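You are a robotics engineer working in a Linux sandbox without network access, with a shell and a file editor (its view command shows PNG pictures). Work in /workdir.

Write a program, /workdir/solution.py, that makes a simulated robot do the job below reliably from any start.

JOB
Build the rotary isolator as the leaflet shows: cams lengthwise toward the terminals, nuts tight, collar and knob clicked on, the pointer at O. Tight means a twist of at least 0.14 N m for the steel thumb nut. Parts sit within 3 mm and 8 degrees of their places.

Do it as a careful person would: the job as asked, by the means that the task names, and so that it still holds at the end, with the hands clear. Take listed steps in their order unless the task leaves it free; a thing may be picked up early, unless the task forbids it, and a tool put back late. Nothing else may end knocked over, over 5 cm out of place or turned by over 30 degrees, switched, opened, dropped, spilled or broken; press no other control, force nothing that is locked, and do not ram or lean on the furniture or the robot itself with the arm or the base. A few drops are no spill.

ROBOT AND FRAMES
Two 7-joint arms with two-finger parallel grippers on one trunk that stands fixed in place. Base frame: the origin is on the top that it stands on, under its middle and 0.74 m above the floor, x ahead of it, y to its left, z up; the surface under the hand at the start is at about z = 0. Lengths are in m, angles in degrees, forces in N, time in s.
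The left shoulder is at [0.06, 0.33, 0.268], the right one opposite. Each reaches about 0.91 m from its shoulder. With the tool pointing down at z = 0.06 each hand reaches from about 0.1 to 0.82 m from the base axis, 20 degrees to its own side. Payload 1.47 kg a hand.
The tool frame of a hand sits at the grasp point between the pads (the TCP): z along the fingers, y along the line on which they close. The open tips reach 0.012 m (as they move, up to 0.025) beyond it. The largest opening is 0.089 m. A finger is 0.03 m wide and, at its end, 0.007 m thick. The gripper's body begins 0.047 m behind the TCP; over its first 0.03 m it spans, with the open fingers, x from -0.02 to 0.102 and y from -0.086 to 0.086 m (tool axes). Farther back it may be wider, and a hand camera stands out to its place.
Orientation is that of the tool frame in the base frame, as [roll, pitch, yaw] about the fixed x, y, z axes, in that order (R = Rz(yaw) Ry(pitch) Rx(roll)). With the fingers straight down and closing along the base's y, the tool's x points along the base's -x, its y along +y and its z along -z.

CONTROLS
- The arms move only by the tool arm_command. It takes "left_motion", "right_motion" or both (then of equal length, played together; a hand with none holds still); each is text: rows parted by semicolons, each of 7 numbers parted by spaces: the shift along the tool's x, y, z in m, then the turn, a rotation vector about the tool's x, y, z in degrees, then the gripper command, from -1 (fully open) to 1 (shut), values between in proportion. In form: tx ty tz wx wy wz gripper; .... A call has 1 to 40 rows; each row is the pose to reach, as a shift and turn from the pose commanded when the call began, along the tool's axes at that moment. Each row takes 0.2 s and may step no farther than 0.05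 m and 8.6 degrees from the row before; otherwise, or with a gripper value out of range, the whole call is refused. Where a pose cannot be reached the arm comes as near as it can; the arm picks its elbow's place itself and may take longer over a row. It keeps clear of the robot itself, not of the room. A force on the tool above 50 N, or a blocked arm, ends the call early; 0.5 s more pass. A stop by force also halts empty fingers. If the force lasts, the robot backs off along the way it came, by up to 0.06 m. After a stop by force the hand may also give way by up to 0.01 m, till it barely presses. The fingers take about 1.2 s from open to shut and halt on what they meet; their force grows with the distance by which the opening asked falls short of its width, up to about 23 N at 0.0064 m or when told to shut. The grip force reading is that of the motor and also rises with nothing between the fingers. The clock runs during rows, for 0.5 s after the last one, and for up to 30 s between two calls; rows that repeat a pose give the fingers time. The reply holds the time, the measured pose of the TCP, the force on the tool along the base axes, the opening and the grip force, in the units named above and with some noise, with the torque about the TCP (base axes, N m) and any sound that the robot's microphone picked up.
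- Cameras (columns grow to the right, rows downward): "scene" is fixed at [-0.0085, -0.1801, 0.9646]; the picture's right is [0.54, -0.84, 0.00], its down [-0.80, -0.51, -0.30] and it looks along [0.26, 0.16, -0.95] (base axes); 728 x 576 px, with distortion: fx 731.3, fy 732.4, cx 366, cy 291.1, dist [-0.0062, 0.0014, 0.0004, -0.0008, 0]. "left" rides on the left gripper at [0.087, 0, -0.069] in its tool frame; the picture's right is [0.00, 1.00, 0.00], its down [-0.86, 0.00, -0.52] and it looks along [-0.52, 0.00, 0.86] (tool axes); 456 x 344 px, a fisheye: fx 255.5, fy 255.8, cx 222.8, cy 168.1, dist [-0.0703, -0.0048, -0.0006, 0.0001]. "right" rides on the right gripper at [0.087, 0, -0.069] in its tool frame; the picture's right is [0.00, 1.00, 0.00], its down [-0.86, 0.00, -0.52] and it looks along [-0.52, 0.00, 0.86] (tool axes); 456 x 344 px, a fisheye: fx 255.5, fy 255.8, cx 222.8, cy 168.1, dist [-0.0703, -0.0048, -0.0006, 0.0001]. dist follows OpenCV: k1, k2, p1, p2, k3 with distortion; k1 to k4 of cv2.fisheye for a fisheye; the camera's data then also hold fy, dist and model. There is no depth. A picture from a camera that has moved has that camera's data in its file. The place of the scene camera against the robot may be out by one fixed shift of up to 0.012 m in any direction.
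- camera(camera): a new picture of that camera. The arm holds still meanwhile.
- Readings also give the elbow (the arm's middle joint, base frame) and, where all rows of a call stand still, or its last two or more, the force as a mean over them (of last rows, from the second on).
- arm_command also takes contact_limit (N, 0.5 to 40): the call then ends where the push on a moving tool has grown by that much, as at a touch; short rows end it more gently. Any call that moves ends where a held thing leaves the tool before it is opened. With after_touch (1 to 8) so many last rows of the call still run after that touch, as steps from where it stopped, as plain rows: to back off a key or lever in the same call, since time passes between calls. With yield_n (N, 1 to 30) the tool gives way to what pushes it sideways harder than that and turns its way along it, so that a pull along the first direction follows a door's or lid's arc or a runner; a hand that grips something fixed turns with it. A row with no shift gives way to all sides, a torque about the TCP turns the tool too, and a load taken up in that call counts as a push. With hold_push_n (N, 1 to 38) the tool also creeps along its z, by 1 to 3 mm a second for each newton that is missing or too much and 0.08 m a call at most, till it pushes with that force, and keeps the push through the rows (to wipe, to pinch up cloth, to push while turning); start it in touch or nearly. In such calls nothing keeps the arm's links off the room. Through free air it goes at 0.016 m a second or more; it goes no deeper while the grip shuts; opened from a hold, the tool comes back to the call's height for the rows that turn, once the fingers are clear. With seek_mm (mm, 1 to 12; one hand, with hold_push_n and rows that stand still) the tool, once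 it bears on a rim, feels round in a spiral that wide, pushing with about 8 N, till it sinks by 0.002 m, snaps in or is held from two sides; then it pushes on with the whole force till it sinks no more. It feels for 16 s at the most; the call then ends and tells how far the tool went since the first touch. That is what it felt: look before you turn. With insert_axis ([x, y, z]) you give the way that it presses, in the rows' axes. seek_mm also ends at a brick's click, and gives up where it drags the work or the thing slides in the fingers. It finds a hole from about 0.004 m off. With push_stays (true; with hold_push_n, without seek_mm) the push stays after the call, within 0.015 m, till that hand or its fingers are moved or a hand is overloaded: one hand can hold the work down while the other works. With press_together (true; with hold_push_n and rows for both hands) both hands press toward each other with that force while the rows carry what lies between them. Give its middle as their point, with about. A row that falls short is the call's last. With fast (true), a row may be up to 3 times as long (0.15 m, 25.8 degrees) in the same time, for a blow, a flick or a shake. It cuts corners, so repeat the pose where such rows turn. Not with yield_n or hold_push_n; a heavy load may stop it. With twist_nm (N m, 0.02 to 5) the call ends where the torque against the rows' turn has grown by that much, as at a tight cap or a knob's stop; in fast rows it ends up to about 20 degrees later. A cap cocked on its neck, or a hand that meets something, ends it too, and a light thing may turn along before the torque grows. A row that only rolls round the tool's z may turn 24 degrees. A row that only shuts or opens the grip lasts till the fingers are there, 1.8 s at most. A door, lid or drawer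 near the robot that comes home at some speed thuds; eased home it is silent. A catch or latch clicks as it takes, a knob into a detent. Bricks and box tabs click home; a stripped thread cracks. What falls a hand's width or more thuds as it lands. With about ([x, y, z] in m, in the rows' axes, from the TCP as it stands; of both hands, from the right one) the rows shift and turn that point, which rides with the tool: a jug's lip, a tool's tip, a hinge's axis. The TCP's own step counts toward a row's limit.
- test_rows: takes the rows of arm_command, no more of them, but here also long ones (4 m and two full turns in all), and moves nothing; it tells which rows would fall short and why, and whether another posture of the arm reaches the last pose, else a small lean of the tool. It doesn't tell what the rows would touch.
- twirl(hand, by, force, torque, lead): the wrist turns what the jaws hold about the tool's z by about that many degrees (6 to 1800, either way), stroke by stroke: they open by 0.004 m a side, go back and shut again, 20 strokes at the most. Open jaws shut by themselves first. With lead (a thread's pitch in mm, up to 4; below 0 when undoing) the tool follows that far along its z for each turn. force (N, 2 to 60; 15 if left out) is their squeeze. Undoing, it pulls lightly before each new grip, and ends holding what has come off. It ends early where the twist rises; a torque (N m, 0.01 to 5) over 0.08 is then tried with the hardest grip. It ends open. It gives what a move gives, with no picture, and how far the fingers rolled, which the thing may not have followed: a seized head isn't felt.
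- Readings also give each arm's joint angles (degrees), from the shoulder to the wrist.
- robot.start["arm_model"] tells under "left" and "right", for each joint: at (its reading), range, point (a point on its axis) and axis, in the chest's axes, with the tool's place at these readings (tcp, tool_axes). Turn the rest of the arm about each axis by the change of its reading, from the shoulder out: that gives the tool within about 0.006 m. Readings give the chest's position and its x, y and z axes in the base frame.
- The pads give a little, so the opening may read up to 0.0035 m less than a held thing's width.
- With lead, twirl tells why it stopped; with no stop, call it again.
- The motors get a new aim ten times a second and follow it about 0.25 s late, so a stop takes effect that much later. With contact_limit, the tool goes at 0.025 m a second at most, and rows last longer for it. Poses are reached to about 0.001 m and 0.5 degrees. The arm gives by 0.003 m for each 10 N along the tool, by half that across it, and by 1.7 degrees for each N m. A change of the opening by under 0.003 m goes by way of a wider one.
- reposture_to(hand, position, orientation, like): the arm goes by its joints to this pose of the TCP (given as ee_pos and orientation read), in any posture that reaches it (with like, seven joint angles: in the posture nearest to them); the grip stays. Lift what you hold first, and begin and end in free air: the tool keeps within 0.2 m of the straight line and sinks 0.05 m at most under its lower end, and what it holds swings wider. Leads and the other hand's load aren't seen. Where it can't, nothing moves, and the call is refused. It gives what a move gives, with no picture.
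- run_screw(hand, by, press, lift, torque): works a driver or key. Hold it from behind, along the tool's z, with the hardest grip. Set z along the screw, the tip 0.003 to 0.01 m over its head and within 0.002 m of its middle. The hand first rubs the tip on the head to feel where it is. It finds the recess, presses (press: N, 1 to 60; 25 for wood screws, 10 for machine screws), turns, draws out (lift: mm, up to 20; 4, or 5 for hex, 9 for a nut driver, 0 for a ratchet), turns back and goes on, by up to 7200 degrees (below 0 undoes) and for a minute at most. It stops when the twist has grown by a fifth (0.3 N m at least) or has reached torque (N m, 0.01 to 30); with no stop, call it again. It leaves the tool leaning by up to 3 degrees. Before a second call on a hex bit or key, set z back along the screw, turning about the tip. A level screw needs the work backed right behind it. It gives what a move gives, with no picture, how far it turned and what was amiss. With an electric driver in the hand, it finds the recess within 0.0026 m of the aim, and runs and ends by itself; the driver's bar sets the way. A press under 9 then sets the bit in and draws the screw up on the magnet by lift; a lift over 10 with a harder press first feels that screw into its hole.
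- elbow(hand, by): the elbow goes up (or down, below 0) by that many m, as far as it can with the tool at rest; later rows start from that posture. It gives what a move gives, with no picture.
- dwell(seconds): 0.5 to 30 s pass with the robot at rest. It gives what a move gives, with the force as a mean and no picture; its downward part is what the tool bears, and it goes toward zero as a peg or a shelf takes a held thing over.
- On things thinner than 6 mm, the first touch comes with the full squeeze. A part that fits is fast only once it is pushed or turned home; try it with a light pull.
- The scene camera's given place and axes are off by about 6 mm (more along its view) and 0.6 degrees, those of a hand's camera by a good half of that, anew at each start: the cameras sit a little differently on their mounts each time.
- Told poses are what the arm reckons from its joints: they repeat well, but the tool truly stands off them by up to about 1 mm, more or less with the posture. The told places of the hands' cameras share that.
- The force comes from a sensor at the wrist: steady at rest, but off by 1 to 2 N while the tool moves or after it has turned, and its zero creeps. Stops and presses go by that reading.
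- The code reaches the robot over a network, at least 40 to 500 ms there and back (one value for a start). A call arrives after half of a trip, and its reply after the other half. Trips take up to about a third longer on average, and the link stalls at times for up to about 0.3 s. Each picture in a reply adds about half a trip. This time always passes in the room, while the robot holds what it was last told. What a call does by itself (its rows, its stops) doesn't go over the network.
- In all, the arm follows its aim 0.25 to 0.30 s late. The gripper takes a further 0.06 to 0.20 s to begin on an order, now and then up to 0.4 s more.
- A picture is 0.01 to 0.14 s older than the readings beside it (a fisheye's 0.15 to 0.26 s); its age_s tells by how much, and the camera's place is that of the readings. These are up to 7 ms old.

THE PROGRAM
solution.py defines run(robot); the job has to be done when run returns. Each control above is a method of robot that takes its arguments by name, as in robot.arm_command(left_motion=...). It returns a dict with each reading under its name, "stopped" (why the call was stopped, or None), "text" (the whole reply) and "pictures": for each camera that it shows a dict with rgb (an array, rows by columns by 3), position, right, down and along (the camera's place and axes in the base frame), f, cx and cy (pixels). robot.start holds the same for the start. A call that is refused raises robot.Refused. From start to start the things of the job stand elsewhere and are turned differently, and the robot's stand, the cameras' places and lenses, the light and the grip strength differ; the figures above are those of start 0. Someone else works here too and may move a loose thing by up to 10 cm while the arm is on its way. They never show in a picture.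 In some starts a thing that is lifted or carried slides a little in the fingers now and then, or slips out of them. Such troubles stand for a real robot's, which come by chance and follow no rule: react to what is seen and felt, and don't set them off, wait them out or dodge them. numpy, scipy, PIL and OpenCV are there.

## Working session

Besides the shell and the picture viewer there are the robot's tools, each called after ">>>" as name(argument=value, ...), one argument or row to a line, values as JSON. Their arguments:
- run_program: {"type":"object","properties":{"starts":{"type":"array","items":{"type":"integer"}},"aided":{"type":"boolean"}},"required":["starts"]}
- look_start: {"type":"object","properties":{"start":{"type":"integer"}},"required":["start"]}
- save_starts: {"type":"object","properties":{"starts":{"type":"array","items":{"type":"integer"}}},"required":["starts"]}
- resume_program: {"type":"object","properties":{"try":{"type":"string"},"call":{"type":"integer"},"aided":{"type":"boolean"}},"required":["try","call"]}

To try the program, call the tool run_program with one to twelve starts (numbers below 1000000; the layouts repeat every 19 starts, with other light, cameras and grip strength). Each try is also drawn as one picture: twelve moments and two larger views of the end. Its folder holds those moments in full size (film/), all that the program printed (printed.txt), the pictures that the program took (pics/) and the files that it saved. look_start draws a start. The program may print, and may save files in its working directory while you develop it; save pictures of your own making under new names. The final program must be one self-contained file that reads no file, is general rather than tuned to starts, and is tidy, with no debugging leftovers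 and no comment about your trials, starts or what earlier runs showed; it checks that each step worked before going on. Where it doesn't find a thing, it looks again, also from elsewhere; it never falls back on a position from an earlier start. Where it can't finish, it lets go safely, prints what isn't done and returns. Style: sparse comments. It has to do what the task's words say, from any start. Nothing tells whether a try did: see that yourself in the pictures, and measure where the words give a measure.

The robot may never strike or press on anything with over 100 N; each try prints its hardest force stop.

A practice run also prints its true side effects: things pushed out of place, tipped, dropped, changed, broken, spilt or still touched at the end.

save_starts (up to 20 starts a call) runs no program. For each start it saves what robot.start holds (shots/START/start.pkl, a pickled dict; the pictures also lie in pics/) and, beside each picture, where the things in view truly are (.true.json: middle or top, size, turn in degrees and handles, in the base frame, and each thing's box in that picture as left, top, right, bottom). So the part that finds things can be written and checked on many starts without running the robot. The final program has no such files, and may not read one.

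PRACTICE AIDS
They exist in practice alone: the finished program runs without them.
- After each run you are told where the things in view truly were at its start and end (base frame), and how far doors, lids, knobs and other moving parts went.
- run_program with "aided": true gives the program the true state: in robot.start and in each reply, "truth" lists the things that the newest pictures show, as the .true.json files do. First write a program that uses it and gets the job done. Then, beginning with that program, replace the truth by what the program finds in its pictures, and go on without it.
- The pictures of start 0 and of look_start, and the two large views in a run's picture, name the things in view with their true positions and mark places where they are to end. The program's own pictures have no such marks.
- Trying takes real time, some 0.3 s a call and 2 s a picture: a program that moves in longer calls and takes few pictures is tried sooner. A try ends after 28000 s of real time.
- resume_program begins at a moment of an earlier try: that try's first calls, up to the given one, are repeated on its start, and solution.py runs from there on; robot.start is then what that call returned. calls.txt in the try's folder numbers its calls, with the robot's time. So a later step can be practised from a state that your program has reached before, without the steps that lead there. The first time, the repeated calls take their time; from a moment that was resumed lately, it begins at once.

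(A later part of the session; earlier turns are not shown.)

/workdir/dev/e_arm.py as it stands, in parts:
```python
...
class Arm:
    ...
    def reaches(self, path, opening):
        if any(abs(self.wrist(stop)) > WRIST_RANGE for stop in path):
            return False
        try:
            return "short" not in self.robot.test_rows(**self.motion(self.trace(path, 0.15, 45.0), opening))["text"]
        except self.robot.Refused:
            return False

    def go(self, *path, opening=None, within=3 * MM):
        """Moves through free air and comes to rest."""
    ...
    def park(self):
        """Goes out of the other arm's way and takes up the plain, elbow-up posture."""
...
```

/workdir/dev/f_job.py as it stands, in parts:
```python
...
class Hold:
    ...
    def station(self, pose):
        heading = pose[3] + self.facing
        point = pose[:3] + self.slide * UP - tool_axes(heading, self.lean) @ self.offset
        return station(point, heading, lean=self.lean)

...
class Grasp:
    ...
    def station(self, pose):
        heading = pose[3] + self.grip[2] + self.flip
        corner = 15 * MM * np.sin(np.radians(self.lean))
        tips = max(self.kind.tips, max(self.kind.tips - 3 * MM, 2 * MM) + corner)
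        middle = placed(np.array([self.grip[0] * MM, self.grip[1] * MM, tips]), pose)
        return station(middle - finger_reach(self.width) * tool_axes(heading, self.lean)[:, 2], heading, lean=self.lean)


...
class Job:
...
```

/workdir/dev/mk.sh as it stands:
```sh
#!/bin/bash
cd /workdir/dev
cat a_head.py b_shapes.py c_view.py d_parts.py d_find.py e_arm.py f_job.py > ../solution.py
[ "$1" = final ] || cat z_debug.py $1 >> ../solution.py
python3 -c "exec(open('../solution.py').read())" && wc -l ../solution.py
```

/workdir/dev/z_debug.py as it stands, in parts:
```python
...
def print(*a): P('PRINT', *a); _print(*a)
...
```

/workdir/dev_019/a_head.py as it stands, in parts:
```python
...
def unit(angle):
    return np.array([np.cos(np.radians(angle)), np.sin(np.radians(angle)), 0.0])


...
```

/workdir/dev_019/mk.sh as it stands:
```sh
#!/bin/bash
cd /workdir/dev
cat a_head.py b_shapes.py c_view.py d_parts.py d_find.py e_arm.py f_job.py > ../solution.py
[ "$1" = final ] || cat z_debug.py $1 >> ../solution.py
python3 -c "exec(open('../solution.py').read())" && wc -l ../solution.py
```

```bash
cd /workdir/dev; cat > h2.py <<'EOF'

def build(job):
    arm = job.arms[0]
    for a in job.arms: a.park()
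    m = job.robot.start['arm_model']['right']
    print('range', m['range'], 'points', np.round(m['point'], 3).tolist(), m['tcp'])
    arm.go(station((0.35, -0.2, 0.18), 20))
    for az, z in ((20, 0.022),):
      for lean in (-45, -55, -65, -75, 25):
        print('az', az, 'lean', lean)
        for r in (0.25, 0.3, 0.35, 0.4, 0.45, 0.5, 0.55, 0.6):
            s = arm.shoulder + r * unit(az)
            print('  r', r, ' '.join('%4d' % w if arm.reaches([station(s, az + w, 0.145), station(s, az + w, 0.1, lean), station(s, az + w, z, lean)], 0.03) else '   .' for w in (-150, -120, -90, -60, -30, 0, 30, 60, 90, 120, 150)))
Job.build = build
EOF
./mk.sh h2.py
```

```text
1266 ../solution.py
```

>>> run_program(
  starts=[0],
  aided=true,
)

```text
start 0: the program ran to its end; ended at 151 s after 444 calls; force stops 0; side effects: none; picture: runs/026_start0/film.png
truly, at the start (base frame, m): square spindle middle [0.415, -0.095, 0.046], turned -90.0 degrees; brown contact wafer middle [0.369, 0.249, 0.007], turned -178.0 degrees; white cam middle [0.191, -0.058, 0.007], turned -138.0 degrees; black contact wafer middle [0.297, 0.155, 0.007], turned 25.0 degrees; white cam middle [0.29, -0.19, 0.007], turned 110.0 degrees; grey contact wafer middle [0.421, 0.067, 0.007], turned -77.0 degrees; white cam middle [0.293, -0.262, 0.007], turned 85.0 degrees; top plate middle [0.089, 0.215, 0.004], turned 91.0 degrees; brass bush middle [0.202, 0.083, 0.008], turned -123.0 degrees; steel thumb nut middle [0.301, -0.089, 0.007], turned -51.0 degrees; steel thumb nut middle [0.242, -0.085, 0.007], turned 40.0 degrees; orange collar middle [0.389, -0.184, 0.011], turned -107.0 degrees; red pointer knob middle [0.365, -0.298, 0.016], turned -79.0 degrees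; leaflet middle [0.58, -0.022, 0.133], turned -92.0 degrees; detent hub middle [0.325, 0.02, 0.012], turned to 0.0 degrees (shut 0.0, open 90.0); red lead middle [0.342, -0.38, 0.003]
truly, at the end (base frame, m): square spindle middle [0.415, -0.095, 0.046], turned -90.0 degrees; brown contact wafer middle [0.369, 0.249, 0.007], turned -178.0 degrees; white cam middle [0.191, -0.058, 0.007], turned -138.0 degrees; black contact wafer middle [0.297, 0.155, 0.007], turned 25.0 degrees; white cam middle [0.29, -0.19, 0.007], turned 110.0 degrees; grey contact wafer middle [0.421, 0.067, 0.007], turned -77.0 degrees; white cam middle [0.293, -0.262, 0.007], turned 85.0 degrees; top plate middle [0.089, 0.215, 0.004], turned 91.0 degrees; brass bush middle [0.202, 0.083, 0.008], turned -123.0 degrees; steel thumb nut middle [0.301, -0.089, 0.007], turned -51.0 degrees; steel thumb nut middle [0.242, -0.085, 0.007], turned 40.0 degrees; orange collar middle [0.389, -0.184, 0.011], turned -107.0 degrees; red pointer knob middle [0.365, -0.298, 0.016], turned -79.0 degrees; red plug middle [0.223, -0.404, 0.006], turned -90.0 degrees; yellow plug middle [0.223, -0.454, 0.006], turned -90.0 degrees; red plug middle [0.223, -0.356, 0.006], turned -90.0 degrees
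truly, parts that move: detent hub turns from 0 (shut) to 90 (open) degrees: 0 at the start, 0 to 0 on the way, 0 at the end
 150
  r 0.35 -150 -120  -90  -60  -30    0   30   60   90  120  150
  r 0.4 -150 -120  -90  -60  -30    0   30   60   90  120  150
  r 0.45 -150 -120  -90  -60  -30    0   30   60   90  120  150
  r 0.5 -150 -120  -90  -60  -30    0   30   60   90  120  150
  r 0.55 -150 -120  -90  -60  -30    0   30   60   90  120  150
  r 0.6    . -120  -90  -60  -30    0   30   60   90  120    .
az 20 lean -55
  r 0.25 -150 -120  -90  -60    .    .    .   60   90  120  150
  r 0.3 -150 -120  -90  -60  -30    .   30   60   90  120  150
  r 0.35 -150 -120  -90  -60  -30    .   30   60   90  120  150
  r 0.4 -150 -120  -90  -60  -30    0   30   60   90  120  150
  r 0.45 -150 -120  -90  -60  -30    0   30   60   90  120  150
  r 0.5 -150 -120  -90  -60  -30    0   30   60   90  120  150
  r 0.55    . -120  -90  -60  -30    0   30   60   90  120    .
  r 0.6    .    .  -90  -60  -30    0   30   60   90    .    .
az 20 lean -65
  r 0.25 -150 -120  -90  -60    .    .    .   60   90  120  150
  r 0.3 -150 -120  -90  -60    .    .    .   60   90  120  150
  r 0.35 -150 -120  -90  -60  -30    .   30   60   90  120  150
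  r 0.4 -150 -120  -90  -60  -30    0   30   60   90  120  150
  r 0.45 -150 -120  -90  -60  -30    0   30   60   90  120  150
  r 0.5    . -120  -90  -60  -30    0   30   60   90  120    .
  r 0.55    . -120  -90  -60  -30    0   30   60   90  120    .
  r 0.6    .    .  -90  -60  -30    0   30   60   90    .    .
az 20 lean -75
  r 0.25 -150 -120  -90  -60    .    .    .   60   90  120  150
  r 0.3 -150 -120  -90  -60    .    .    .   60   90  120  150
  r 0.35 -150 -120  -90  -60  -30    .   30   60   90  120  150
  r 0.4 -150 -120  -90  -60  -30    .   30   60   90  120  150
  r 0.45 -150 -120  -90  -60  -30    0   30   60   90  120  150
  r 0.5    . -120  -90  -60  -30    0   30   60   90  120    .
  r 0.55    .    .  -90  -60  -30    0   30   60   90    .    .
  r 0.6    .    .  -90  -60  -30    0   30   60   90    .    .
az 20 lean 25
  r 0.25    . -120  -90  -60  -30    0   30   60   90  120    .
  r 0.3 -150 -120  -90  -60  -30    0   30   60   90  120  150
  r 0.35 -150 -120  -90  -60  -30    0   30   60   90  120  150
  r 0.4 -150 -120  -90  -60  -30    0   30   60   90  120  150
  r 0.45 -150 -120  -90  -60  -30    0   30   60   90  120  150
  r 0.5 -150 -120  -90  -60  -30    0   30   60   90  120  150
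  r 0.55 -150 -120  -90  -60  -30    0   30   60   90  120  150
  r 0.6 -150 -120  -90  -60  -30    0   30   60   90  120  150
The isolator is built.
```

```bash
cd /workdir; ls dev runs; wc -l dev/*.py
```

```text
dev:
a_head.py
b_shapes.py
c_view.py
cam0.py
d_find.py
d_parts.py
e_arm.py
ed.py
f_job.py
h1.py
h2.py
lib0.py
lib1.py
m012.pkl
m1.py
m2.py
m3.py
m4.py
m5.py
m6.py
m7.py
mk.sh
mkresume.py
n1.py
n2.py
r1.py
r2.py
t1.py
t10.py
t11.py
t12.py
t13.py
t14.py
t15.py
t16.py
t2.py
t3.py
t4.py
t5.py
t6.py
t7.py
t8.py
t9.py
util.py
z_debug.py

runs:
002_start0
003_start0
004_start0
005_start0
006_start0
007_start0
008_start0
009_start19
009_start20
009_start21
009_start22
009_start23
009_start24
010_start5
011_start5
012_start19
013_start14
013_start8
014_start8
015_start14
015_start8
016_start14
017_start14
018_start1
018_start2
018_start3
018_start4
018_start6
018_start7
019_start0
019_start10
019_start11
019_start12
019_start13
019_start15
019_start5
019_start9
020_start12
021_start9
022_start12
023_start9
024_start12
025_start0
025_start10
025_start11
025_start5
025_start9
026_start0
    46 dev/a_head.py
    85 dev/b_shapes.py
   142 dev/c_view.py
    24 dev/cam0.py
   173 dev/d_find.py
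    58 dev/d_parts.py
   187 dev/e_arm.py
     4 dev/ed.py
   471 dev/f_job.py
    58 dev/h1.py
    14 dev/h2.py
    26 dev/lib0.py
    59 dev/lib1.py
     7 dev/m1.py
    10 dev/m2.py
    19 dev/m3.py
    19 dev/m4.py
    12 dev/m5.py
    35 dev/m6.py
    28 dev/m7.py
    17 dev/mkresume.py
    28 dev/n1.py
    26 dev/n2.py
    33 dev/r1.py
    22 dev/r2.py
    15 dev/t1.py
    19 dev/t10.py
     9 dev/t11.py
    14 dev/t12.py
    13 dev/t13.py
    10 dev/t14.py
    14 dev/t15.py
    24 dev/t16.py
    22 dev/t2.py
     9 dev/t3.py
    19 dev/t4.py
    12 dev/t5.py
    31 dev/t6.py
    18 dev/t7.py
    20 dev/t8.py
    13 dev/t9.py
    24 dev/util.py
    90 dev/z_debug.py
  1979 total
```

```bash
cd /workdir/dev; cat a_head.py b_shapes.py c_view.py d_parts.py
```

```text
"""Builds the rotary isolator, finding the parts with the hand cameras.

Lengths are in metres and angles in degrees unless a name or comment says otherwise.
A part's pose is (x, y, z of its underside, yaw, roll, pitch).
"""
import re
from itertools import product

import cv2
import numpy as np
from scipy.spatial import cKDTree
from scipy.spatial.transform import Rotation

MM = 0.001
UP = np.array([0.0, 0.0, 1.0])


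def wrap(angle, period=360.0):
    return (angle + period / 2) % period - period / 2


def unit(angle):
    return np.array([np.cos(np.radians(angle)), np.sin(np.radians(angle)), 0.0])


def bearing(vector):
    return np.degrees(np.arctan2(vector[1], vector[0]))


def distance(a, b):
    return float(np.hypot(a[0] - b[0], a[1] - b[1]))


def turn(yaw, roll=0.0, pitch=0.0):
    return Rotation.from_euler("xyz", [roll, pitch, yaw], degrees=True).as_matrix()


def placed(points, pose):
    return points @ turn(*pose[3:]).T + pose[:3]


def finger_reach(gap):
    """How far the fingertips stand beyond the TCP: they swing forward as they close."""
    return np.sqrt(0.055 ** 2 - (gap / 2 - 0.009) ** 2) - 0.0299


# ---------------------------------------------------------------- shapes (drawn in mm)

def oval(width, length=None, at=(0, 0)):
    a = np.linspace(0, 2 * np.pi, 48, endpoint=False)
    return np.c_[width / 2 * np.cos(a), (length or width) / 2 * np.sin(a)] + at


def mirrored(quarter):
    q = np.array(quarter, float)
    return np.vstack([q, q[::-1] * [-1, 1], -q, q[::-1] * [1, -1]])


def box(width, length):
    return mirrored([(width / 2, length / 2)])


def along(loop, step):
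    """Evenly spaced points on a closed outline, and its direction at each."""
    closed = np.vstack([loop, loop[:1]])
    run = np.r_[0, np.cumsum(np.linalg.norm(np.diff(closed, axis=0), axis=1))]
    count = max(12, 4 * int(run[-1] / step / 4))
    s = (np.arange(count) + 0.5) / count * run[-1]
    points = np.c_[np.interp(s, run, closed[:, 0]), np.interp(s, run, closed[:, 1])]
    side = np.diff(closed, axis=0)[np.searchsorted(run, s) - 1]
    return points, side / np.linalg.norm(side, axis=1, keepdims=True)


class Slab:
    """An outline with holes, extruded between two heights; `edges` names those that show."""
    GRAIN, HALF = 0.25 * MM, 300

    def __init__(self, outline, foot, top, holes=(), edges="top foot"):
        self.loops = [np.array(loop, float) * MM for loop in (outline, *holes)]
        self.foot, self.top, self.edges = foot * MM, top * MM, edges
        mask = np.zeros((2 * self.HALF + 1,) * 2, np.uint8)
        cv2.fillPoly(mask, [np.int32(16 * (loop / self.GRAIN + self.HALF)) for loop in self.loops], 1, shift=4)
        self.depth = self.GRAIN * (cv2.distanceTransform(mask, cv2.DIST_L2, 5)
                                   - cv2.distanceTransform(1 - mask, cv2.DIST_L2, 5))

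    def inside(self, points):
        """How far points lie inside the outline; negative outside."""
        cell = np.clip(np.rint(points[..., :2] / self.GRAIN).astype(int) + self.HALF, 0, 2 * self.HALF)
        return self.depth[cell[..., 1], cell[..., 0]]

    def hides(self, points, eye):
        low = np.maximum(points[:, 2] + 0.5 * MM, self.foot)
        levels = low[:, None] + np.linspace(0, 1, 24) * (self.top - low)[:, None]
        ray = eye - points
        crossings = points[:, None] + ((levels - points[:, 2:]) / ray[:, 2:])[..., None] * ray[:, None]
        return (low < self.top) & (self.inside(crossings).max(axis=1) > 0.5 * MM)


class Shape:
    """Stacked slabs. `period` is the turn that leaves the first one the same, 0 if it is round.

    `marks` are painted spots that tell its way round, with the colour weights that pick them out.
    """

    def __init__(self, slabs, period, marks=None):
        self.slabs, self.face, self.period, self.marks = slabs, slabs[0], period, marks
        self.height = max(slab.top for slab in slabs)
        self.radius = max(np.linalg.norm(slab.loops[0], axis=1).max() for slab in slabs)
        rims = [(loop, slab.top) for slab in slabs if "top" in slab.edges for loop in slab.loops]
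        tops = len(rims)
        rims += [(slab.loops[0], slab.foot) for slab in slabs if "foot" in slab.edges]
        traced = [(*along(loop, max(0.8 * MM, self.radius / 40)), z) for loop, z in rims]
        self.points = np.vstack([np.c_[p, np.full(len(p), z)] for p, _, z in traced])
        self.tangents = np.vstack([np.c_[t, np.zeros(len(t))] for _, t, _ in traced])
        self.worth = np.concatenate([np.full(len(p), 1 if i < tops else 0.4) for i, (p, _, _) in enumerate(traced)])
        self.hull = np.vstack([np.c_[p, np.full(len(p), slab.top)]
                               for slab in slabs for p in along(slab.loops[0], 3 * MM)[:1]])
        grid = np.mgrid[-1:1:45j, -1:1:45j].reshape(2, -1).T * self.radius
        grid = grid[self.face.inside(grid) > 1.4 * MM]
        self.face_points = np.c_[grid, np.full(len(grid), self.face.top)]

    def covers(self, points, pose, margin):
        local = (points - pose[:3]) @ turn(*pose[3:])
        return (self.face.inside(local) > -margin) | (np.linalg.norm(local[..., :2], axis=-1) < 16 * MM)

    def hides(self, points, pose, eye):
        back = turn(*pose[3:])
        points, eye = (points - pose[:3]) @ back, (eye - pose[:3]) @ back
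        return np.any([slab.hides(points, eye) for slab in self.slabs], axis=0)


# ---------------------------------------------------------------- pictures

def camera_on_tool(picture, tool_at, tool_axes):
    """The given place (m) and rotation vector (rad) of a hand's camera in its tool frame."""
    axes = tool_axes.T @ np.array([picture["right"], picture["down"], picture["along"]], float).T
    return np.r_[(picture["position"] - tool_at) @ tool_axes, Rotation.from_matrix(axes).as_rotvec()]


class View:
    """A hand camera's picture; `mount` is where the camera sits on the tool."""

    def __init__(self, picture, tool_at, tool_axes, gap, mount):
        self.lens = picture
        self.tool_at, self.tool_axes, self.gap = tool_at, tool_axes, gap
        self.rgb = cv2.GaussianBlur(np.float32(picture["rgb"]), (0, 0), 0.6)
        self.remount(mount)
        hues = chroma(self.rgb[::4, ::4]).reshape(-1, 2)
        hues = hues[(np.abs(hues[:, 1]) < 0.3) & (self.rgb[::4, ::4, 1].ravel() > 40)]
        self.mat = np.median(hues[hues[:, 0] > np.percentile(hues[:, 0], 90) - 0.08], axis=0)

    def foreign(self, colours):
        """0 for the colour of the mat, 1 for any other."""
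        away = np.linalg.norm((chroma(colours) - self.mat) * [1, 0.35], axis=-1)
        return np.clip((away - 0.06) / 0.07, 0, 1)

    def remount(self, mount):
        self.eye = self.tool_at + self.tool_axes @ mount[:3]
        self.axes = self.tool_axes @ Rotation.from_rotvec(mount[3:]).as_matrix()

    def project(self, points):
        q = (points - self.eye) @ self.axes
        off_axis = np.hypot(q[..., 0], q[..., 1]) + 1e-12
        angle = np.minimum(np.arctan2(off_axis, q[..., 2]), 1.5)
        scale = angle * np.polyval([*self.lens["dist"][3::-1], 1], angle ** 2) / off_axis
        return np.stack([self.lens["cx"] + self.lens["f"] * scale * q[..., 0],
                         self.lens["cy"] + self.lens["fy"] * scale * q[..., 1]], axis=-1)

    def sample(self, pixels):
        grid = np.float32(pixels).reshape(len(pixels), -1, 2)
        colours = cv2.remap(self.rgb, grid, None, cv2.INTER_CUBIC, borderMode=cv2.BORDER_REPLICATE)
        return colours.reshape(*pixels.shape[:-1], 3)

    def shows(self, points):
        """Which points lie in the picture and are not behind the hand itself."""
        pixels = self.project(points)
        rows, columns = self.rgb.shape[:2]
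        seen = ((pixels > 4) & (pixels < [columns - 5, rows - 5])).all(axis=-1)
        seen &= np.hypot(pixels[..., 0] - self.lens["cx"], pixels[..., 1] - self.lens["cy"]) < 0.87 * self.lens["f"]
        p = (points - self.tool_at) @ self.tool_axes
        eye = (self.eye - self.tool_at) @ self.tool_axes
        tip, pad = finger_reach(self.gap), self.gap / 2
        blocks = [((-0.045, -0.1, -0.2), (0.045, 0.1, -0.042))]
        for half, near, far, end in ((0.0165, 0.0003, 0.009, 0.001), (0.0165, 0.0003, 0.015, -0.008),
                                     (0.018, -0.002, 0.021, -0.037), (0.018, 0.0, 0.045, -0.048)):
            blocks += [((-half, pad + near, -0.1), (half, pad + far, tip + end)),
                       ((-half, -pad - far, -0.1), (half, -pad - near, tip + end))]
        step = 1 / (p - eye + 1e-12)
        for low, high in blocks:
            a, b = (low - eye) * step, (high - eye) * step
            enter, leave = np.minimum(a, b).max(axis=-1), np.maximum(a, b).min(axis=-1)
            seen &= ~((enter < leave) & (enter < 1) & (leave > 0))
        return seen

    def visible(self, shape, pose, points, others=()):
        world = placed(points, pose)
        seen = self.shows(world)
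        for blocker, where in ((shape, pose), *others):
            seen &= ~blocker.hides(world, where, self.eye)
        return seen

    def edges(self, points, tangents, reach):
        """The strongest colour step within `reach` pixels across each edge point."""
        pixels = self.project(points)
        side = self.project(points + 0.1 * MM * tangents) - pixels
        side /= np.linalg.norm(side, axis=1, keepdims=True) + 1e-12
        across = side[:, ::-1] * [1, -1]
        s = np.arange(-reach - 1, reach + 1.01, 0.25)
        line = pixels[:, None] + s[:, None] * across[:, None]
        profile = sum(self.sample(line + k * side[:, None]) for k in (-1, 0, 1)) / 3
        steps = profile[:, 4:] - profile[:, :-4]
        steps = np.hypot(np.linalg.norm(steps, axis=2), steps @ [-1.0, 2.0, -1.0])
        steps /= np.sqrt(np.maximum(profile[:, 2:-2].mean(axis=2), 0) / 100 + 0.1)
        s = s[3:-3]
        before, here, after = steps[:, :-2], steps[:, 1:-1], steps[:, 2:]
        peaks = here * ((here >= before) & (here > after)) * np.exp(-0.5 * (s / reach) ** 2)
        row, best = np.arange(len(points)), peaks.argmax(axis=1)
        a, b, c = before[row, best], here[row, best], after[row, best]
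        offset = s[best] + 0.25 * np.clip(0.5 * (a - c) / np.minimum(a - 2 * b + c, -1e-6), -1, 1)
        weight = np.clip((b - 4) / 12, 0, 1) * (peaks[row, best] > 0)
        return pixels + offset[:, None] * across, across, weight


def fit(shape, views, pose, slack, reaches=(4, 2.5, 1.5), others=(), mount=None):
    """Moves a pose (and a camera mount, in place) till the shape's edges lie on those seen.

    `slack` is how far each of the pose's six numbers is expected to be off; 0 holds it.
    Returns the pose and the share of its visible edges that were found.
    """
    slack = np.array([*slack, *([5 * MM] * 3 + [0.01] * 3 if mount is not None else [])], float)
    if not (shape.period or shape.marks):
        slack[3] = 0
    start = np.array([*pose, *(mount if mount is not None else [])], float)
    free = np.flatnonzero(slack)
    found = []

    def unpack(change):
        state = start.copy()
        state[free] += change * slack[free]
        if mount is not None:
            for view in views:
                view.remount(state[6:])
        return state

    def misses(change):
        at = unpack(change)[:6]
        return np.concatenate([((view.project(placed(shape.points[seen], at)) - target) * across).sum(axis=1)
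                               for view, seen, target, across, _ in found])

    change = np.zeros(len(free))
    for reach in reaches:
        at, found = unpack(change)[:6], []
        for view in views:
            seen = view.visible(shape, at, shape.points, others)
            if seen.sum() >= 8:
                tangents = shape.tangents[seen] @ turn(*at[3:]).T
                found.append((view, seen, *view.edges(placed(shape.points[seen], at), tangents, reach)))
        if not found:
            return start[:6], 0.0
        worth = np.concatenate([shape.worth[seen] for _, seen, *_ in found])
        strength = np.concatenate([entry[4] for entry in found])
        for _ in range(4):
            miss = misses(change)
            slope = np.array([(misses(change + 1e-4 * e) - miss) / 1e-4 for e in np.eye(len(free))]).T
            w = worth * strength / (1 + (miss / (0.3 * reach)) ** 2) ** 2
            change -= np.linalg.solve(slope.T @ (slope * w[:, None]) + np.eye(len(free)), slope.T @ (w * miss) + change)
    hits = np.exp(-0.5 * (misses(change) / 0.6) ** 2) * np.minimum(1, 2 * strength)
    state = unpack(change)
    if mount is not None:
        mount[:] = state[6:]
    return state[:6], float(hits @ worth / max(worth.sum(), 0.25 * shape.worth.sum()))


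# ---------------------------------------------------------------- the kit

STUD_SPAN = 38
SPINDLE_FOOT = 4 * MM
CROSS = mirrored([(46.8, 5), (42.7, 9.3), (27, 13), (27, 24), (24, 27)])
STUD_HOLES = [oval(6, at=(x, 0)) for x in (-STUD_SPAN, STUD_SPAN)]
STUDS = [Slab(oval(8, at=(x, 0)), 20, 79, edges="") for x in (-STUD_SPAN, STUD_SPAN)]

BASE = Shape([Slab(box(129, 83.5), 0, 3.5, edges="top"), Slab(CROSS, 3.5, 20, [oval(21)]), *STUDS], 180)
STAND = Shape([Slab(box(36, 36), 0, 21.5)], 90)
SPINDLE = Shape([Slab(box(7.7, 7.7), 0, 84)], 90)
SPINDLE_IN_STAND = Shape([STAND.face, Slab(box(7.7, 7.7), 21.5, 88, edges="top")], 90)
CAM = Shape([Slab(oval(18.5, 27), 0, 14.3, [box(7.7, 7.7)])], 180)
WAFER = Shape([Slab(CROSS, 0, 14, [oval(30.7), *STUD_HOLES])], 180)
PLATE = Shape([Slab(CROSS, 0, 8, [oval(16.2), *STUD_HOLES], edges="top")], 180)
BUSH = Shape([Slab(oval(22), 8, 15, [oval(11.3)], edges="top"), Slab(oval(16), 0, 8, edges="")], 0)
NUT = Shape([Slab(oval(22.2), 0, 14, [oval(5.3)], edges="top")], 0)
COLLAR = Shape([Slab(mirrored([(26, 26.5), (24.5, 28)]), 0, 9.3, [oval(21.8)]),
                Slab(oval(50), 9.3, 21.3, [oval(44)], edges="top")], 180,
               marks=([(0, 23.5, 21.3), (23.5, 0, 21.3)], (-1, 0, 0)))
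KNOB = Shape([Slab(oval(43), 0, 11.3),
              Slab([(6.6, -19.5), (6.6, 10.6), (0, 21), (-6.6, 10.6), (-6.6, -19.5)], 11.3, 30.8, edges="top")], 0,
             marks=([(-2, 11, 30.8), (2, 11, 30.8), (0, 15, 30.8)], (0, 0.5, 0.5)))

ANY, NEUTRAL = (-9, 9), (-0.35, 0.35)


class Kind:
    """A kind of part: its colour against the mat, and how it is gripped.

    A grip is (x, y, direction along the pads, width) on the part, in mm, with the tips `tips` mm
    above its underside. The first grip is the one to fit it with; the others only serve to fetch it.
    """

    def __init__(self, name, shape, match, light=ANY, green=ANY, warm=NEUTRAL, patchy=9, tips=5, grips=()):
        self.name, self.shape, self.match = name, shape, match
        self.colour = np.array([light, green, warm, (0, patchy)])
        self.tips, self.grips = tips * MM, grips

    def has_colour(self, colour):
        return bool(((self.colour[:, 0] <= colour) & (colour <= self.colour[:, 1])).all())


CROSS_GRIPS = [(0, 0, 0, 54), (10, 0, 0, 54), (-10, 0, 0, 54), (0, 31, 90, 54), (0, -31, 90, 54)]
KINDS = {kind.name: kind for kind in (
    Kind("base", BASE, 0.6),
    Kind("spindle", SPINDLE_IN_STAND, 0.5, green=(-0.25, 0), warm=(0.4, 1), tips=50, grips=[(0, 0, 0, 8)]),
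    Kind("cam", CAM, 0.72, light=(0.2, 9), grips=[(0, 0, 90, 18.5), (0, 0, 0, 27), (0, 0, 50, 23), (0, 0, 130, 23)]),
    Kind("brown wafer", WAFER, 0.55, green=(-0.4, -0.08), warm=(0.4, 1.15), grips=CROSS_GRIPS),
    Kind("black wafer", WAFER, 0.55, light=(-9, -0.2), grips=CROSS_GRIPS),
    Kind("grey wafer", WAFER, 0.55, light=(-0.2, 9), grips=CROSS_GRIPS),
    Kind("top plate", PLATE, 0.6, patchy=0.25, tips=2, grips=CROSS_GRIPS),
    Kind("bush", BUSH, 0.72, green=(-0.12, 0.5), warm=(0.35, 2.5), tips=8.5, grips=[(0, 0, 0, 22)]),
    Kind("nut", NUT, 0.72, patchy=0.2, grips=[(0, 0, 0, 22)]),
    Kind("collar", COLLAR, 0.45, green=(-0.35, 0.5), warm=(0.5, 9), tips=3, grips=[(0, 0, 0, 56), (0, 0, 90, 52)]),
    Kind("knob", KNOB, 0.45, green=(-9, -0.42), warm=(0.6, 9), tips=15, grips=[(0, -2, 90, 13)]))}
```

```bash
cd /workdir/dev; cat d_find.py e_arm.py
```

```text
# ---------------------------------------------------------------- finding things

def chroma(colours):
    """Greenness and warmth, which shadows leave alone."""
    r, g, b = np.moveaxis(np.log(np.maximum(colours, 0) + 8), -1, 0)
    return np.stack([g - (r + b) / 2, r - b], axis=-1)


class Overhead:
    """A picture redrawn as seen from straight above."""
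    STEP, LEVEL, HALF = 1.5 * MM, 13 * MM, 50

    def __init__(self, view, centre, reach):
        self.view = view
        a = np.arange(-reach, reach, self.STEP)
        self.grid = np.stack(np.broadcast_arrays(centre[0] + a[:, None], centre[1] + a, self.LEVEL), axis=-1)
        self.seen = view.shows(self.grid)
        self.seen &= np.linalg.norm(self.grid - view.eye, axis=2) < 1.9 * view.eye[2]
        colours = view.sample(view.project(self.grid))
        self.foreign = np.float32(view.foreign(colours))
        layers = np.dstack([np.log(np.maximum(colours.mean(axis=2), 0) + 20), 0.7 * self.foreign])
        dx, dy = np.gradient(layers, axis=(0, 1))
        inner = cv2.erode(np.uint8(self.seen), np.ones((3, 3)))
        norm = inner / ((dx * dx + dy * dy).sum(axis=2) + 0.005)
        self.fields = cv2.GaussianBlur(np.float32(np.dstack([
            (dy * dy - dx * dx).sum(axis=2) * norm, -2 * (dx * dy).sum(axis=2) * norm,
            (self.foreign - 0.5) * self.seen])), (0, 0), 0.7)

    def template(self, slab, yaw):
        half = int((np.linalg.norm(slab.loops[0], axis=1).max() + 10 * MM) / self.STEP)
        spin = turn(yaw)[:2, :2]
        depth = slab.inside(np.moveaxis(np.mgrid[-half:half + 1, -half:half + 1], 0, -1) * self.STEP @ spin)
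        inner, outer = depth > MM, (depth < -4 * MM) & (depth > -9 * MM)
        kernel = np.zeros((*depth.shape, 3), np.float32)
        kernel[..., 2] = 0.5 * (inner / inner.sum() - outer / outer.sum())
        points, sides = (np.vstack(v) @ spin.T for v in zip(*(along(loop, MM) for loop in slab.loops)))
        doubled = np.c_[sides[:, 0] ** 2 - sides[:, 1] ** 2, 2 * sides[:, 0] * sides[:, 1], np.zeros(len(sides))]
        np.add.at(kernel, tuple(np.rint(points / self.STEP).astype(int).T + half), 0.7 * doubled / len(points))
        return kernel, half

    def candidates(self, shape, least):
        """The likeliest poses of a shape that lies flat, and how well it matches there."""
        yaws = np.arange(0, shape.period, 10) if shape.period else [0]
        scores = []
        for yaw in yaws:
            kernel, half = self.template(shape.face, yaw)
            padded = cv2.copyMakeBorder(self.fields, half, half, half, half, cv2.BORDER_CONSTANT)
            scores.append(cv2.matchTemplate(padded, kernel, cv2.TM_CCORR))
        best, poses = np.max(scores, axis=0), []
        for _ in range(8):
            cell = np.unravel_index(best.argmax(), best.shape)
            if best[cell] < least:
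                break
            ray = self.grid[cell] - self.view.eye
            spot = self.view.eye + ray * (shape.face.top - self.view.eye[2]) / ray[2]
            poses.append((np.array([*spot[:2], 0, yaws[np.argmax([s[cell] for s in scores])], 0, 0]), best[cell]))
            best[np.linalg.norm(self.grid - self.grid[cell], axis=2) < shape.radius] = 0
        return poses


def tint(view, shape, pose):
    """The face's brightness, greenness, warmth and patchiness; NaN unless it lies in plain view on the mat."""
    face = shape.face_points[view.visible(shape, pose, shape.face_points)]
    ring = placed(np.c_[oval(2 * shape.radius + 14 * MM), np.zeros(48)], pose)
    ring = ring[view.shows(ring) & ~shape.hides(ring, pose, view.eye)]
    if len(face) < 10 or len(ring) < 16 or view.shows(placed(shape.points, pose)).mean() < 0.85:
        return np.full(4, np.nan)
    colours = view.sample(view.project(placed(face, pose)))
    colour = np.median(colours, axis=0)
    patchy = np.percentile(np.linalg.norm(chroma(colours) - chroma(colour), axis=1), 96)
    around = view.sample(view.project(ring))
    mat = around[view.foreign(around) < 0.5]
    if len(mat) < 0.45 * len(around):
        return np.full(4, np.nan)
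    light = np.log((colour.mean() + 8) / (np.median(mat.mean(axis=1)) + 8))
    return np.array([light, *(chroma(colour) - view.mat), patchy])


def mark_strength(view, shape, pose):
    marks, weights = shape.marks
    spots = placed(np.array(marks) * MM, pose)
    strength = np.log(view.sample(view.project(spots)).clip(0) + 8) @ weights
    return strength.mean() if view.shows(spots).all() else -9.0


FLAT = (5 * MM, 5 * MM, 0, 8, 0, 0)


def refine(view, shape, pose):
    """Fits a candidate; on glossy marked parts its outline may be that of the foot or of the top."""
    if not shape.marks:
        return fit(shape, [view], pose, FLAT)
    fits = []
    for drop in (0.0, 0.5 * shape.face.top, shape.face.top):
        spot = pose[:2] + (pose[:2] - view.eye[:2]) * drop / (view.eye[2] - shape.face.top)
        turned = [np.array([*spot, 0, pose[3] + by, 0, 0]) for by in range(0, 360, 90 if shape.period else 12)]
        fits += [fit(shape, [view], p, FLAT) for p in sorted(turned, key=lambda p: -mark_strength(view, shape, p))[:2]]
    return max(fits, key=lambda found: found[1] + 0.5 * mark_strength(view, shape, found[0]))


class Thing:
    def __init__(self, kind, pose, quality):
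        self.kind, self.shape, self.pose, self.quality = kind, kind.shape, pose, quality

    def overlaps(self, other):
        return any(a.shape.covers(b.pose[:3], a.pose, 5 * MM) for a, b in ((self, other), (other, self)))


def recognise(overhead, kinds):
    view, found = overhead.view, []
    for shape in dict.fromkeys(kind.shape for kind in kinds):
        alike = [kind for kind in kinds if kind.shape is shape]
        for rough, match in overhead.candidates(shape, alike[0].match):
            if any(kind.has_colour(tint(view, shape, rough)) for kind in alike):
                pose, score = refine(view, shape, rough)
                colour = tint(view, shape, pose)
                found += [Thing(kind, pose, match + score) for kind in alike
                          if score > 0.42 and kind.has_colour(colour)]
    things = []
    for thing in sorted(found, key=lambda t: -t.quality - 20 * t.shape.radius * (t.shape.radius > 20 * MM)):
        if not any(thing.overlaps(other) for other in things):
            things.append(thing)
    return things


# The robot's own mast and the bracket at its foot.
MAST = np.vstack([np.mgrid[-0.1:0.071:0.01, -0.03:0.031:0.01, 0.12:0.13].reshape(3, -1).T,
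                  np.c_[oval(0.05), np.full(48, 0.3)]])


class Bench:
    """What lies where: loose things, fixed ones, and where bare mat has been seen."""
    CELL = 4 * MM

    def __init__(self):
        self.loose, self.fixed, self.last_place = [], [], {}
        self.cells = np.moveaxis(np.mgrid[-0.12:0.72:self.CELL, -0.64:0.64:self.CELL, 0:1], 0, -1)[:, :, 0]
        self.bare = np.zeros(self.cells.shape[:2], bool)

    def scan(self, view, centre, reach, kinds):
        near = view.shows(self.cells) & (np.linalg.norm(self.cells - view.eye, axis=2) < 2.3 * view.eye[2])
        self.bare |= near & (view.foreign(view.sample(view.project(self.cells))) < 0.3)
        self.loose = [thing for thing in self.loose if not self.has_gone(thing, view)]
        for new in recognise(Overhead(view, centre, reach), kinds):
            spot = new.pose[None, :3] + new.shape.face.top * UP
            if any(shape.covers(spot, pose, 0)[0] or shape.hides(spot, pose, view.eye)[0] for shape, pose in self.fixed):
                continue
            rivals = [old for old in self.loose if old.overlaps(new)]
            if all(old.kind is new.kind or old.quality < new.quality + 0.1 for old in rivals):
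                self.loose = [old for old in self.loose if old not in rivals] + [new]
                self.last_place[new.kind] = new.pose

    @staticmethod
    def has_gone(thing, view):
        face = placed(thing.shape.face_points, thing.pose)
        plain = view.shows(face).all() and distance(thing.pose, view.eye) < 1.2 * view.eye[2]
        return plain and view.foreign(view.sample(view.project(face))).mean() < 0.25

    def best(self, kind):
        return max((thing for thing in self.loose if thing.kind is kind), key=lambda t: t.quality, default=None)

    def obstacles(self, but=None):
        """Points on everything but one thing; whatever is unknown is taken to rise steeply from its rim."""
        known = self.fixed + [(thing.shape, thing.pose) for thing in self.loose]
        unknown = ~self.bare
        for shape, pose in known:
            unknown &= ~shape.covers(self.cells, pose, 12 * MM)
        inward = self.CELL * cv2.distanceTransform(np.uint8(unknown), cv2.DIST_L2, 3)[unknown]
        rest = np.c_[self.cells[unknown][:, :2], 5 * MM + 1.9 * inward][inward < 0.09]
        hulls = [placed(shape.hull, pose) for shape, pose in known if not (but and pose is but.pose)]
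        return np.vstack([MAST, rest, *hulls])


# ---------------------------------------------------------------- arms

FULL_GAP = 0.0889
TRAVEL_Z = 0.145
WRIST_RANGE = 160.0


class Trouble(Exception):
    """A step did not work."""


class Halted(Trouble):
    """A move through free air did not arrive."""


def tool_axes(heading, lean=0.0):
    """`heading` is the side the hand camera is on; `lean` tips the hand toward it."""
    return turn(heading, 0.0, lean) @ np.diag([1.0, -1.0, -1.0])


def lean_of(axes):
    return np.degrees(np.arctan2(-axes[2, 0], -axes[2, 2]))


def station(point, heading, z=None, lean=0.0):
    return np.array([point[0], point[1], point[2] if z is None else z, heading, lean])


def raised(stop, z):
    return station(stop, stop[3], z, stop[4])


def room(stop, opening, obstacles):
    """How near the hand comes to any obstacle on its way down to a station."""
    p = (obstacles - stop[:3]) @ tool_axes(*stop[3:])
    tip, pad = finger_reach(opening), opening / 2
    blocks = ((-0.016, 0.016, pad + 0.008, tip), (-0.016, 0.016, pad + 0.015, tip - 0.008),
              (-0.018, 0.018, pad + 0.022, tip - 0.035), (-0.022, 0.022, max(pad + 0.045, 0.062), tip - 0.046),
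              (-0.04, 0.108, 0.045, -0.046))
    gaps = [np.linalg.norm(np.maximum(0, [np.maximum(back - p[:, 0], p[:, 0] - front), np.abs(p[:, 1]) - side,
                                          p[:, 2] - end]), axis=0) for back, front, side, end in blocks]
    return float(np.min(gaps, initial=1.0))


class Arm:
    """One arm. Rows count from the commanded pose, so that is kept track of as `aim`."""

    def __init__(self, robot, name):
        self.robot, self.name = robot, name
        self.side = 1 if name == "left" else -1
        self.shoulder = np.add(robot.start["arm_model"][name]["point"][0], robot.start["chest position"])
        self.parked = False
        self.snapped = False
        self.read(robot.start)
        self.opening = self.gap
        self.mount = camera_on_tool(robot.start["pictures"][name], self.at, self.axes)

    def read(self, reply):
        self.reply = reply
        self.at = np.array(reply[self.name + "_ee_pos"], float)
        self.axes = Rotation.from_euler("xyz", reply[self.name + "_orientation"], degrees=True).as_matrix()
        self.gap = reply[self.name + "_finger_gap"]
        self.joints = np.array(reply[self.name + "_joint angles"], float)
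        self.force = np.array(reply[self.name + "_ft_force"], float)
        self.aim, self.aim_axes = self.at, self.axes
        for sound in re.findall("snap|click|pop", " ".join(re.findall("heard.*", reply["text"]))):
            self.snapped = sound != "pop"
        return reply

    @property
    def heading(self):
        return bearing(self.axes[:, 1]) + 90

    @property
    def here(self):
        return station(self.aim, bearing(self.aim_axes[:, 1]) + 90, lean=lean_of(self.aim_axes))

    def outward(self, point):
        return bearing(np.subtract(point[:2], self.shoulder[:2]))

    def wrist(self, stop):
        return wrap(stop[3] - self.outward(stop))

    def trace(self, path, stride, swing):
        """Stations along a path; it curves round the shoulder and keeps the wrist off its stop."""
        stops = [np.array([distance(s, self.shoulder), self.outward(s), s[2], self.wrist(s), s[4]])
                 for s in (self.here, *path)]
        steps = []
        for a, b in zip(stops, stops[1:]):
            radial, around, rise, twist, tip = b - a
            length = np.linalg.norm([radial, np.radians(around) * max(a[0], b[0]), rise])
            count = int(max(length / stride, np.hypot(around + twist, tip) / swing)) + 1
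            steps += [station(self.shoulder + r * unit(angle), angle + wrist, z, lean)
                      for r, angle, z, wrist, lean in np.linspace(a, b, count + 1)[1:]]
        return steps

    def motion(self, steps, opening):
        grip = np.clip(1 - 2 * opening / FULL_GAP, -1, 1)
        rows = [(*((stop[:3] - self.aim) @ self.aim_axes),
                 *Rotation.from_matrix(self.aim_axes.T @ tool_axes(*stop[3:])).as_rotvec(degrees=True), grip)
                for stop in steps]
        return {self.name + "_motion": ";".join(" ".join("%.5f" % v for v in row) for row in rows)}

    def call(self, control, **arguments):
        self.parked = False
        return self.read(getattr(self.robot, control)(**arguments))

    def play(self, steps, correct=0.0, **options):
        """Runs rows and tells why they stopped. The next rows make up for `correct` of a small miss."""
        stopped = self.call("arm_command", **self.motion(steps, self.opening), **options)["stopped"]
        if not stopped or "row's line" in stopped:
            miss = self.at - steps[-1][:3]
            kept = (np.abs(miss) < 1.5 * MM) | (np.abs(self.force) > 4)
            kept[2] &= not stopped
            self.aim = self.at - (1 - correct) * miss * kept
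            askew = Rotation.from_matrix(self.axes.T @ tool_axes(*steps[-1][3:])).as_rotvec()
            askew *= (1 - correct) * (np.abs(askew) < 0.015)
            self.aim_axes = self.axes @ Rotation.from_rotvec(askew).as_matrix()
        return stopped

    def reaches(self, path, opening):
        if any(abs(self.wrist(stop)) > WRIST_RANGE for stop in path):
            return False
        try:
            return "short" not in self.robot.test_rows(**self.motion(self.trace(path, 0.15, 45.0), opening))["text"]
        except self.robot.Refused:
            return False

    def go(self, *path, opening=None, within=3 * MM):
        """Moves through free air and comes to rest."""
        self.opening = self.opening if opening is None else opening
        for _ in range(3):
            steps = self.trace(path, 0.045, 8.0)
            steps += steps[-1:] * 2
            for first in range(0, len(steps), 40):
                if self.play(steps[first:first + 40], correct=0.5):
                    raise Halted("the %s hand was stopped on its way" % self.name)
            path = path[-1:]
            if np.linalg.norm(self.at - path[0][:3]) < within:
                return
        if np.linalg.norm(self.at - path[0][:3]) > max(within, 3 * MM):
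            raise Halted("the %s hand fell short" % self.name)

    def feel(self, stop, limit, stride=3 * MM):
        """Moves straight to a station, unless the push grows by `limit`; tells whether it did."""
        count = min(40, int(np.linalg.norm(stop[:3] - self.aim) / stride) + 1)
        steps = [station(point, stop[3], lean=stop[4]) for point in np.linspace(self.aim, stop[:3], count + 1)[1:]]
        return bool(self.play(steps, contact_limit=limit))

    def rise(self, z=TRAVEL_Z):
        if self.at[2] < z - 3 * MM:
            self.go(raised(self.here, z), within=10 * MM)

    def grip(self, opening):
        self.opening = opening
        self.play([self.here])

    def roll(self, wind, point, step=22.0, **options):
        """Turns the hand till the wrist joint stands at `wind`; tells how far clockwise, and whether it was stopped."""
        start, before = self.here, self.side * self.joints[6]
        stops = np.linspace(start, station(point, start[3] + wind - before), int(abs(wind - before) / step) + 2)
        stopped = self.play(stops[1:], **options)
        return before - self.side * self.joints[6], bool(stopped)

    def meets_twist(self, torque):
        reply = self.call("twirl", hand=self.name, by=70.0, torque=torque)
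        self.opening = self.gap
        return "rose to the torque" in (reply["stopped"] or "")

    def look(self):
        picture = self.robot.camera(camera=self.name)["pictures"][self.name]
        return View(picture, self.at, self.axes, self.gap, self.mount)

    def park(self):
        """Goes out of the other arm's way and takes up the plain, elbow-up posture."""
        if self.parked:
            return
        home = station((self.shoulder[0] + 0.22, self.shoulder[1] + self.side * 0.09, 0.28), -self.side * 70)
        if self.at[2] < 0.25:
            self.go(home, within=10 * MM)
        plain = [-22, -50, 0, 148, 0, 82, -92]
        if np.abs(self.joints - plain).max() > 6:
            angles = Rotation.from_matrix(tool_axes(home[3])).as_euler("xyz", degrees=True)
            self.call("reposture_to", hand=self.name, position=home[:3].tolist(), orientation=angles.tolist(), like=plain)
        self.parked = True
```

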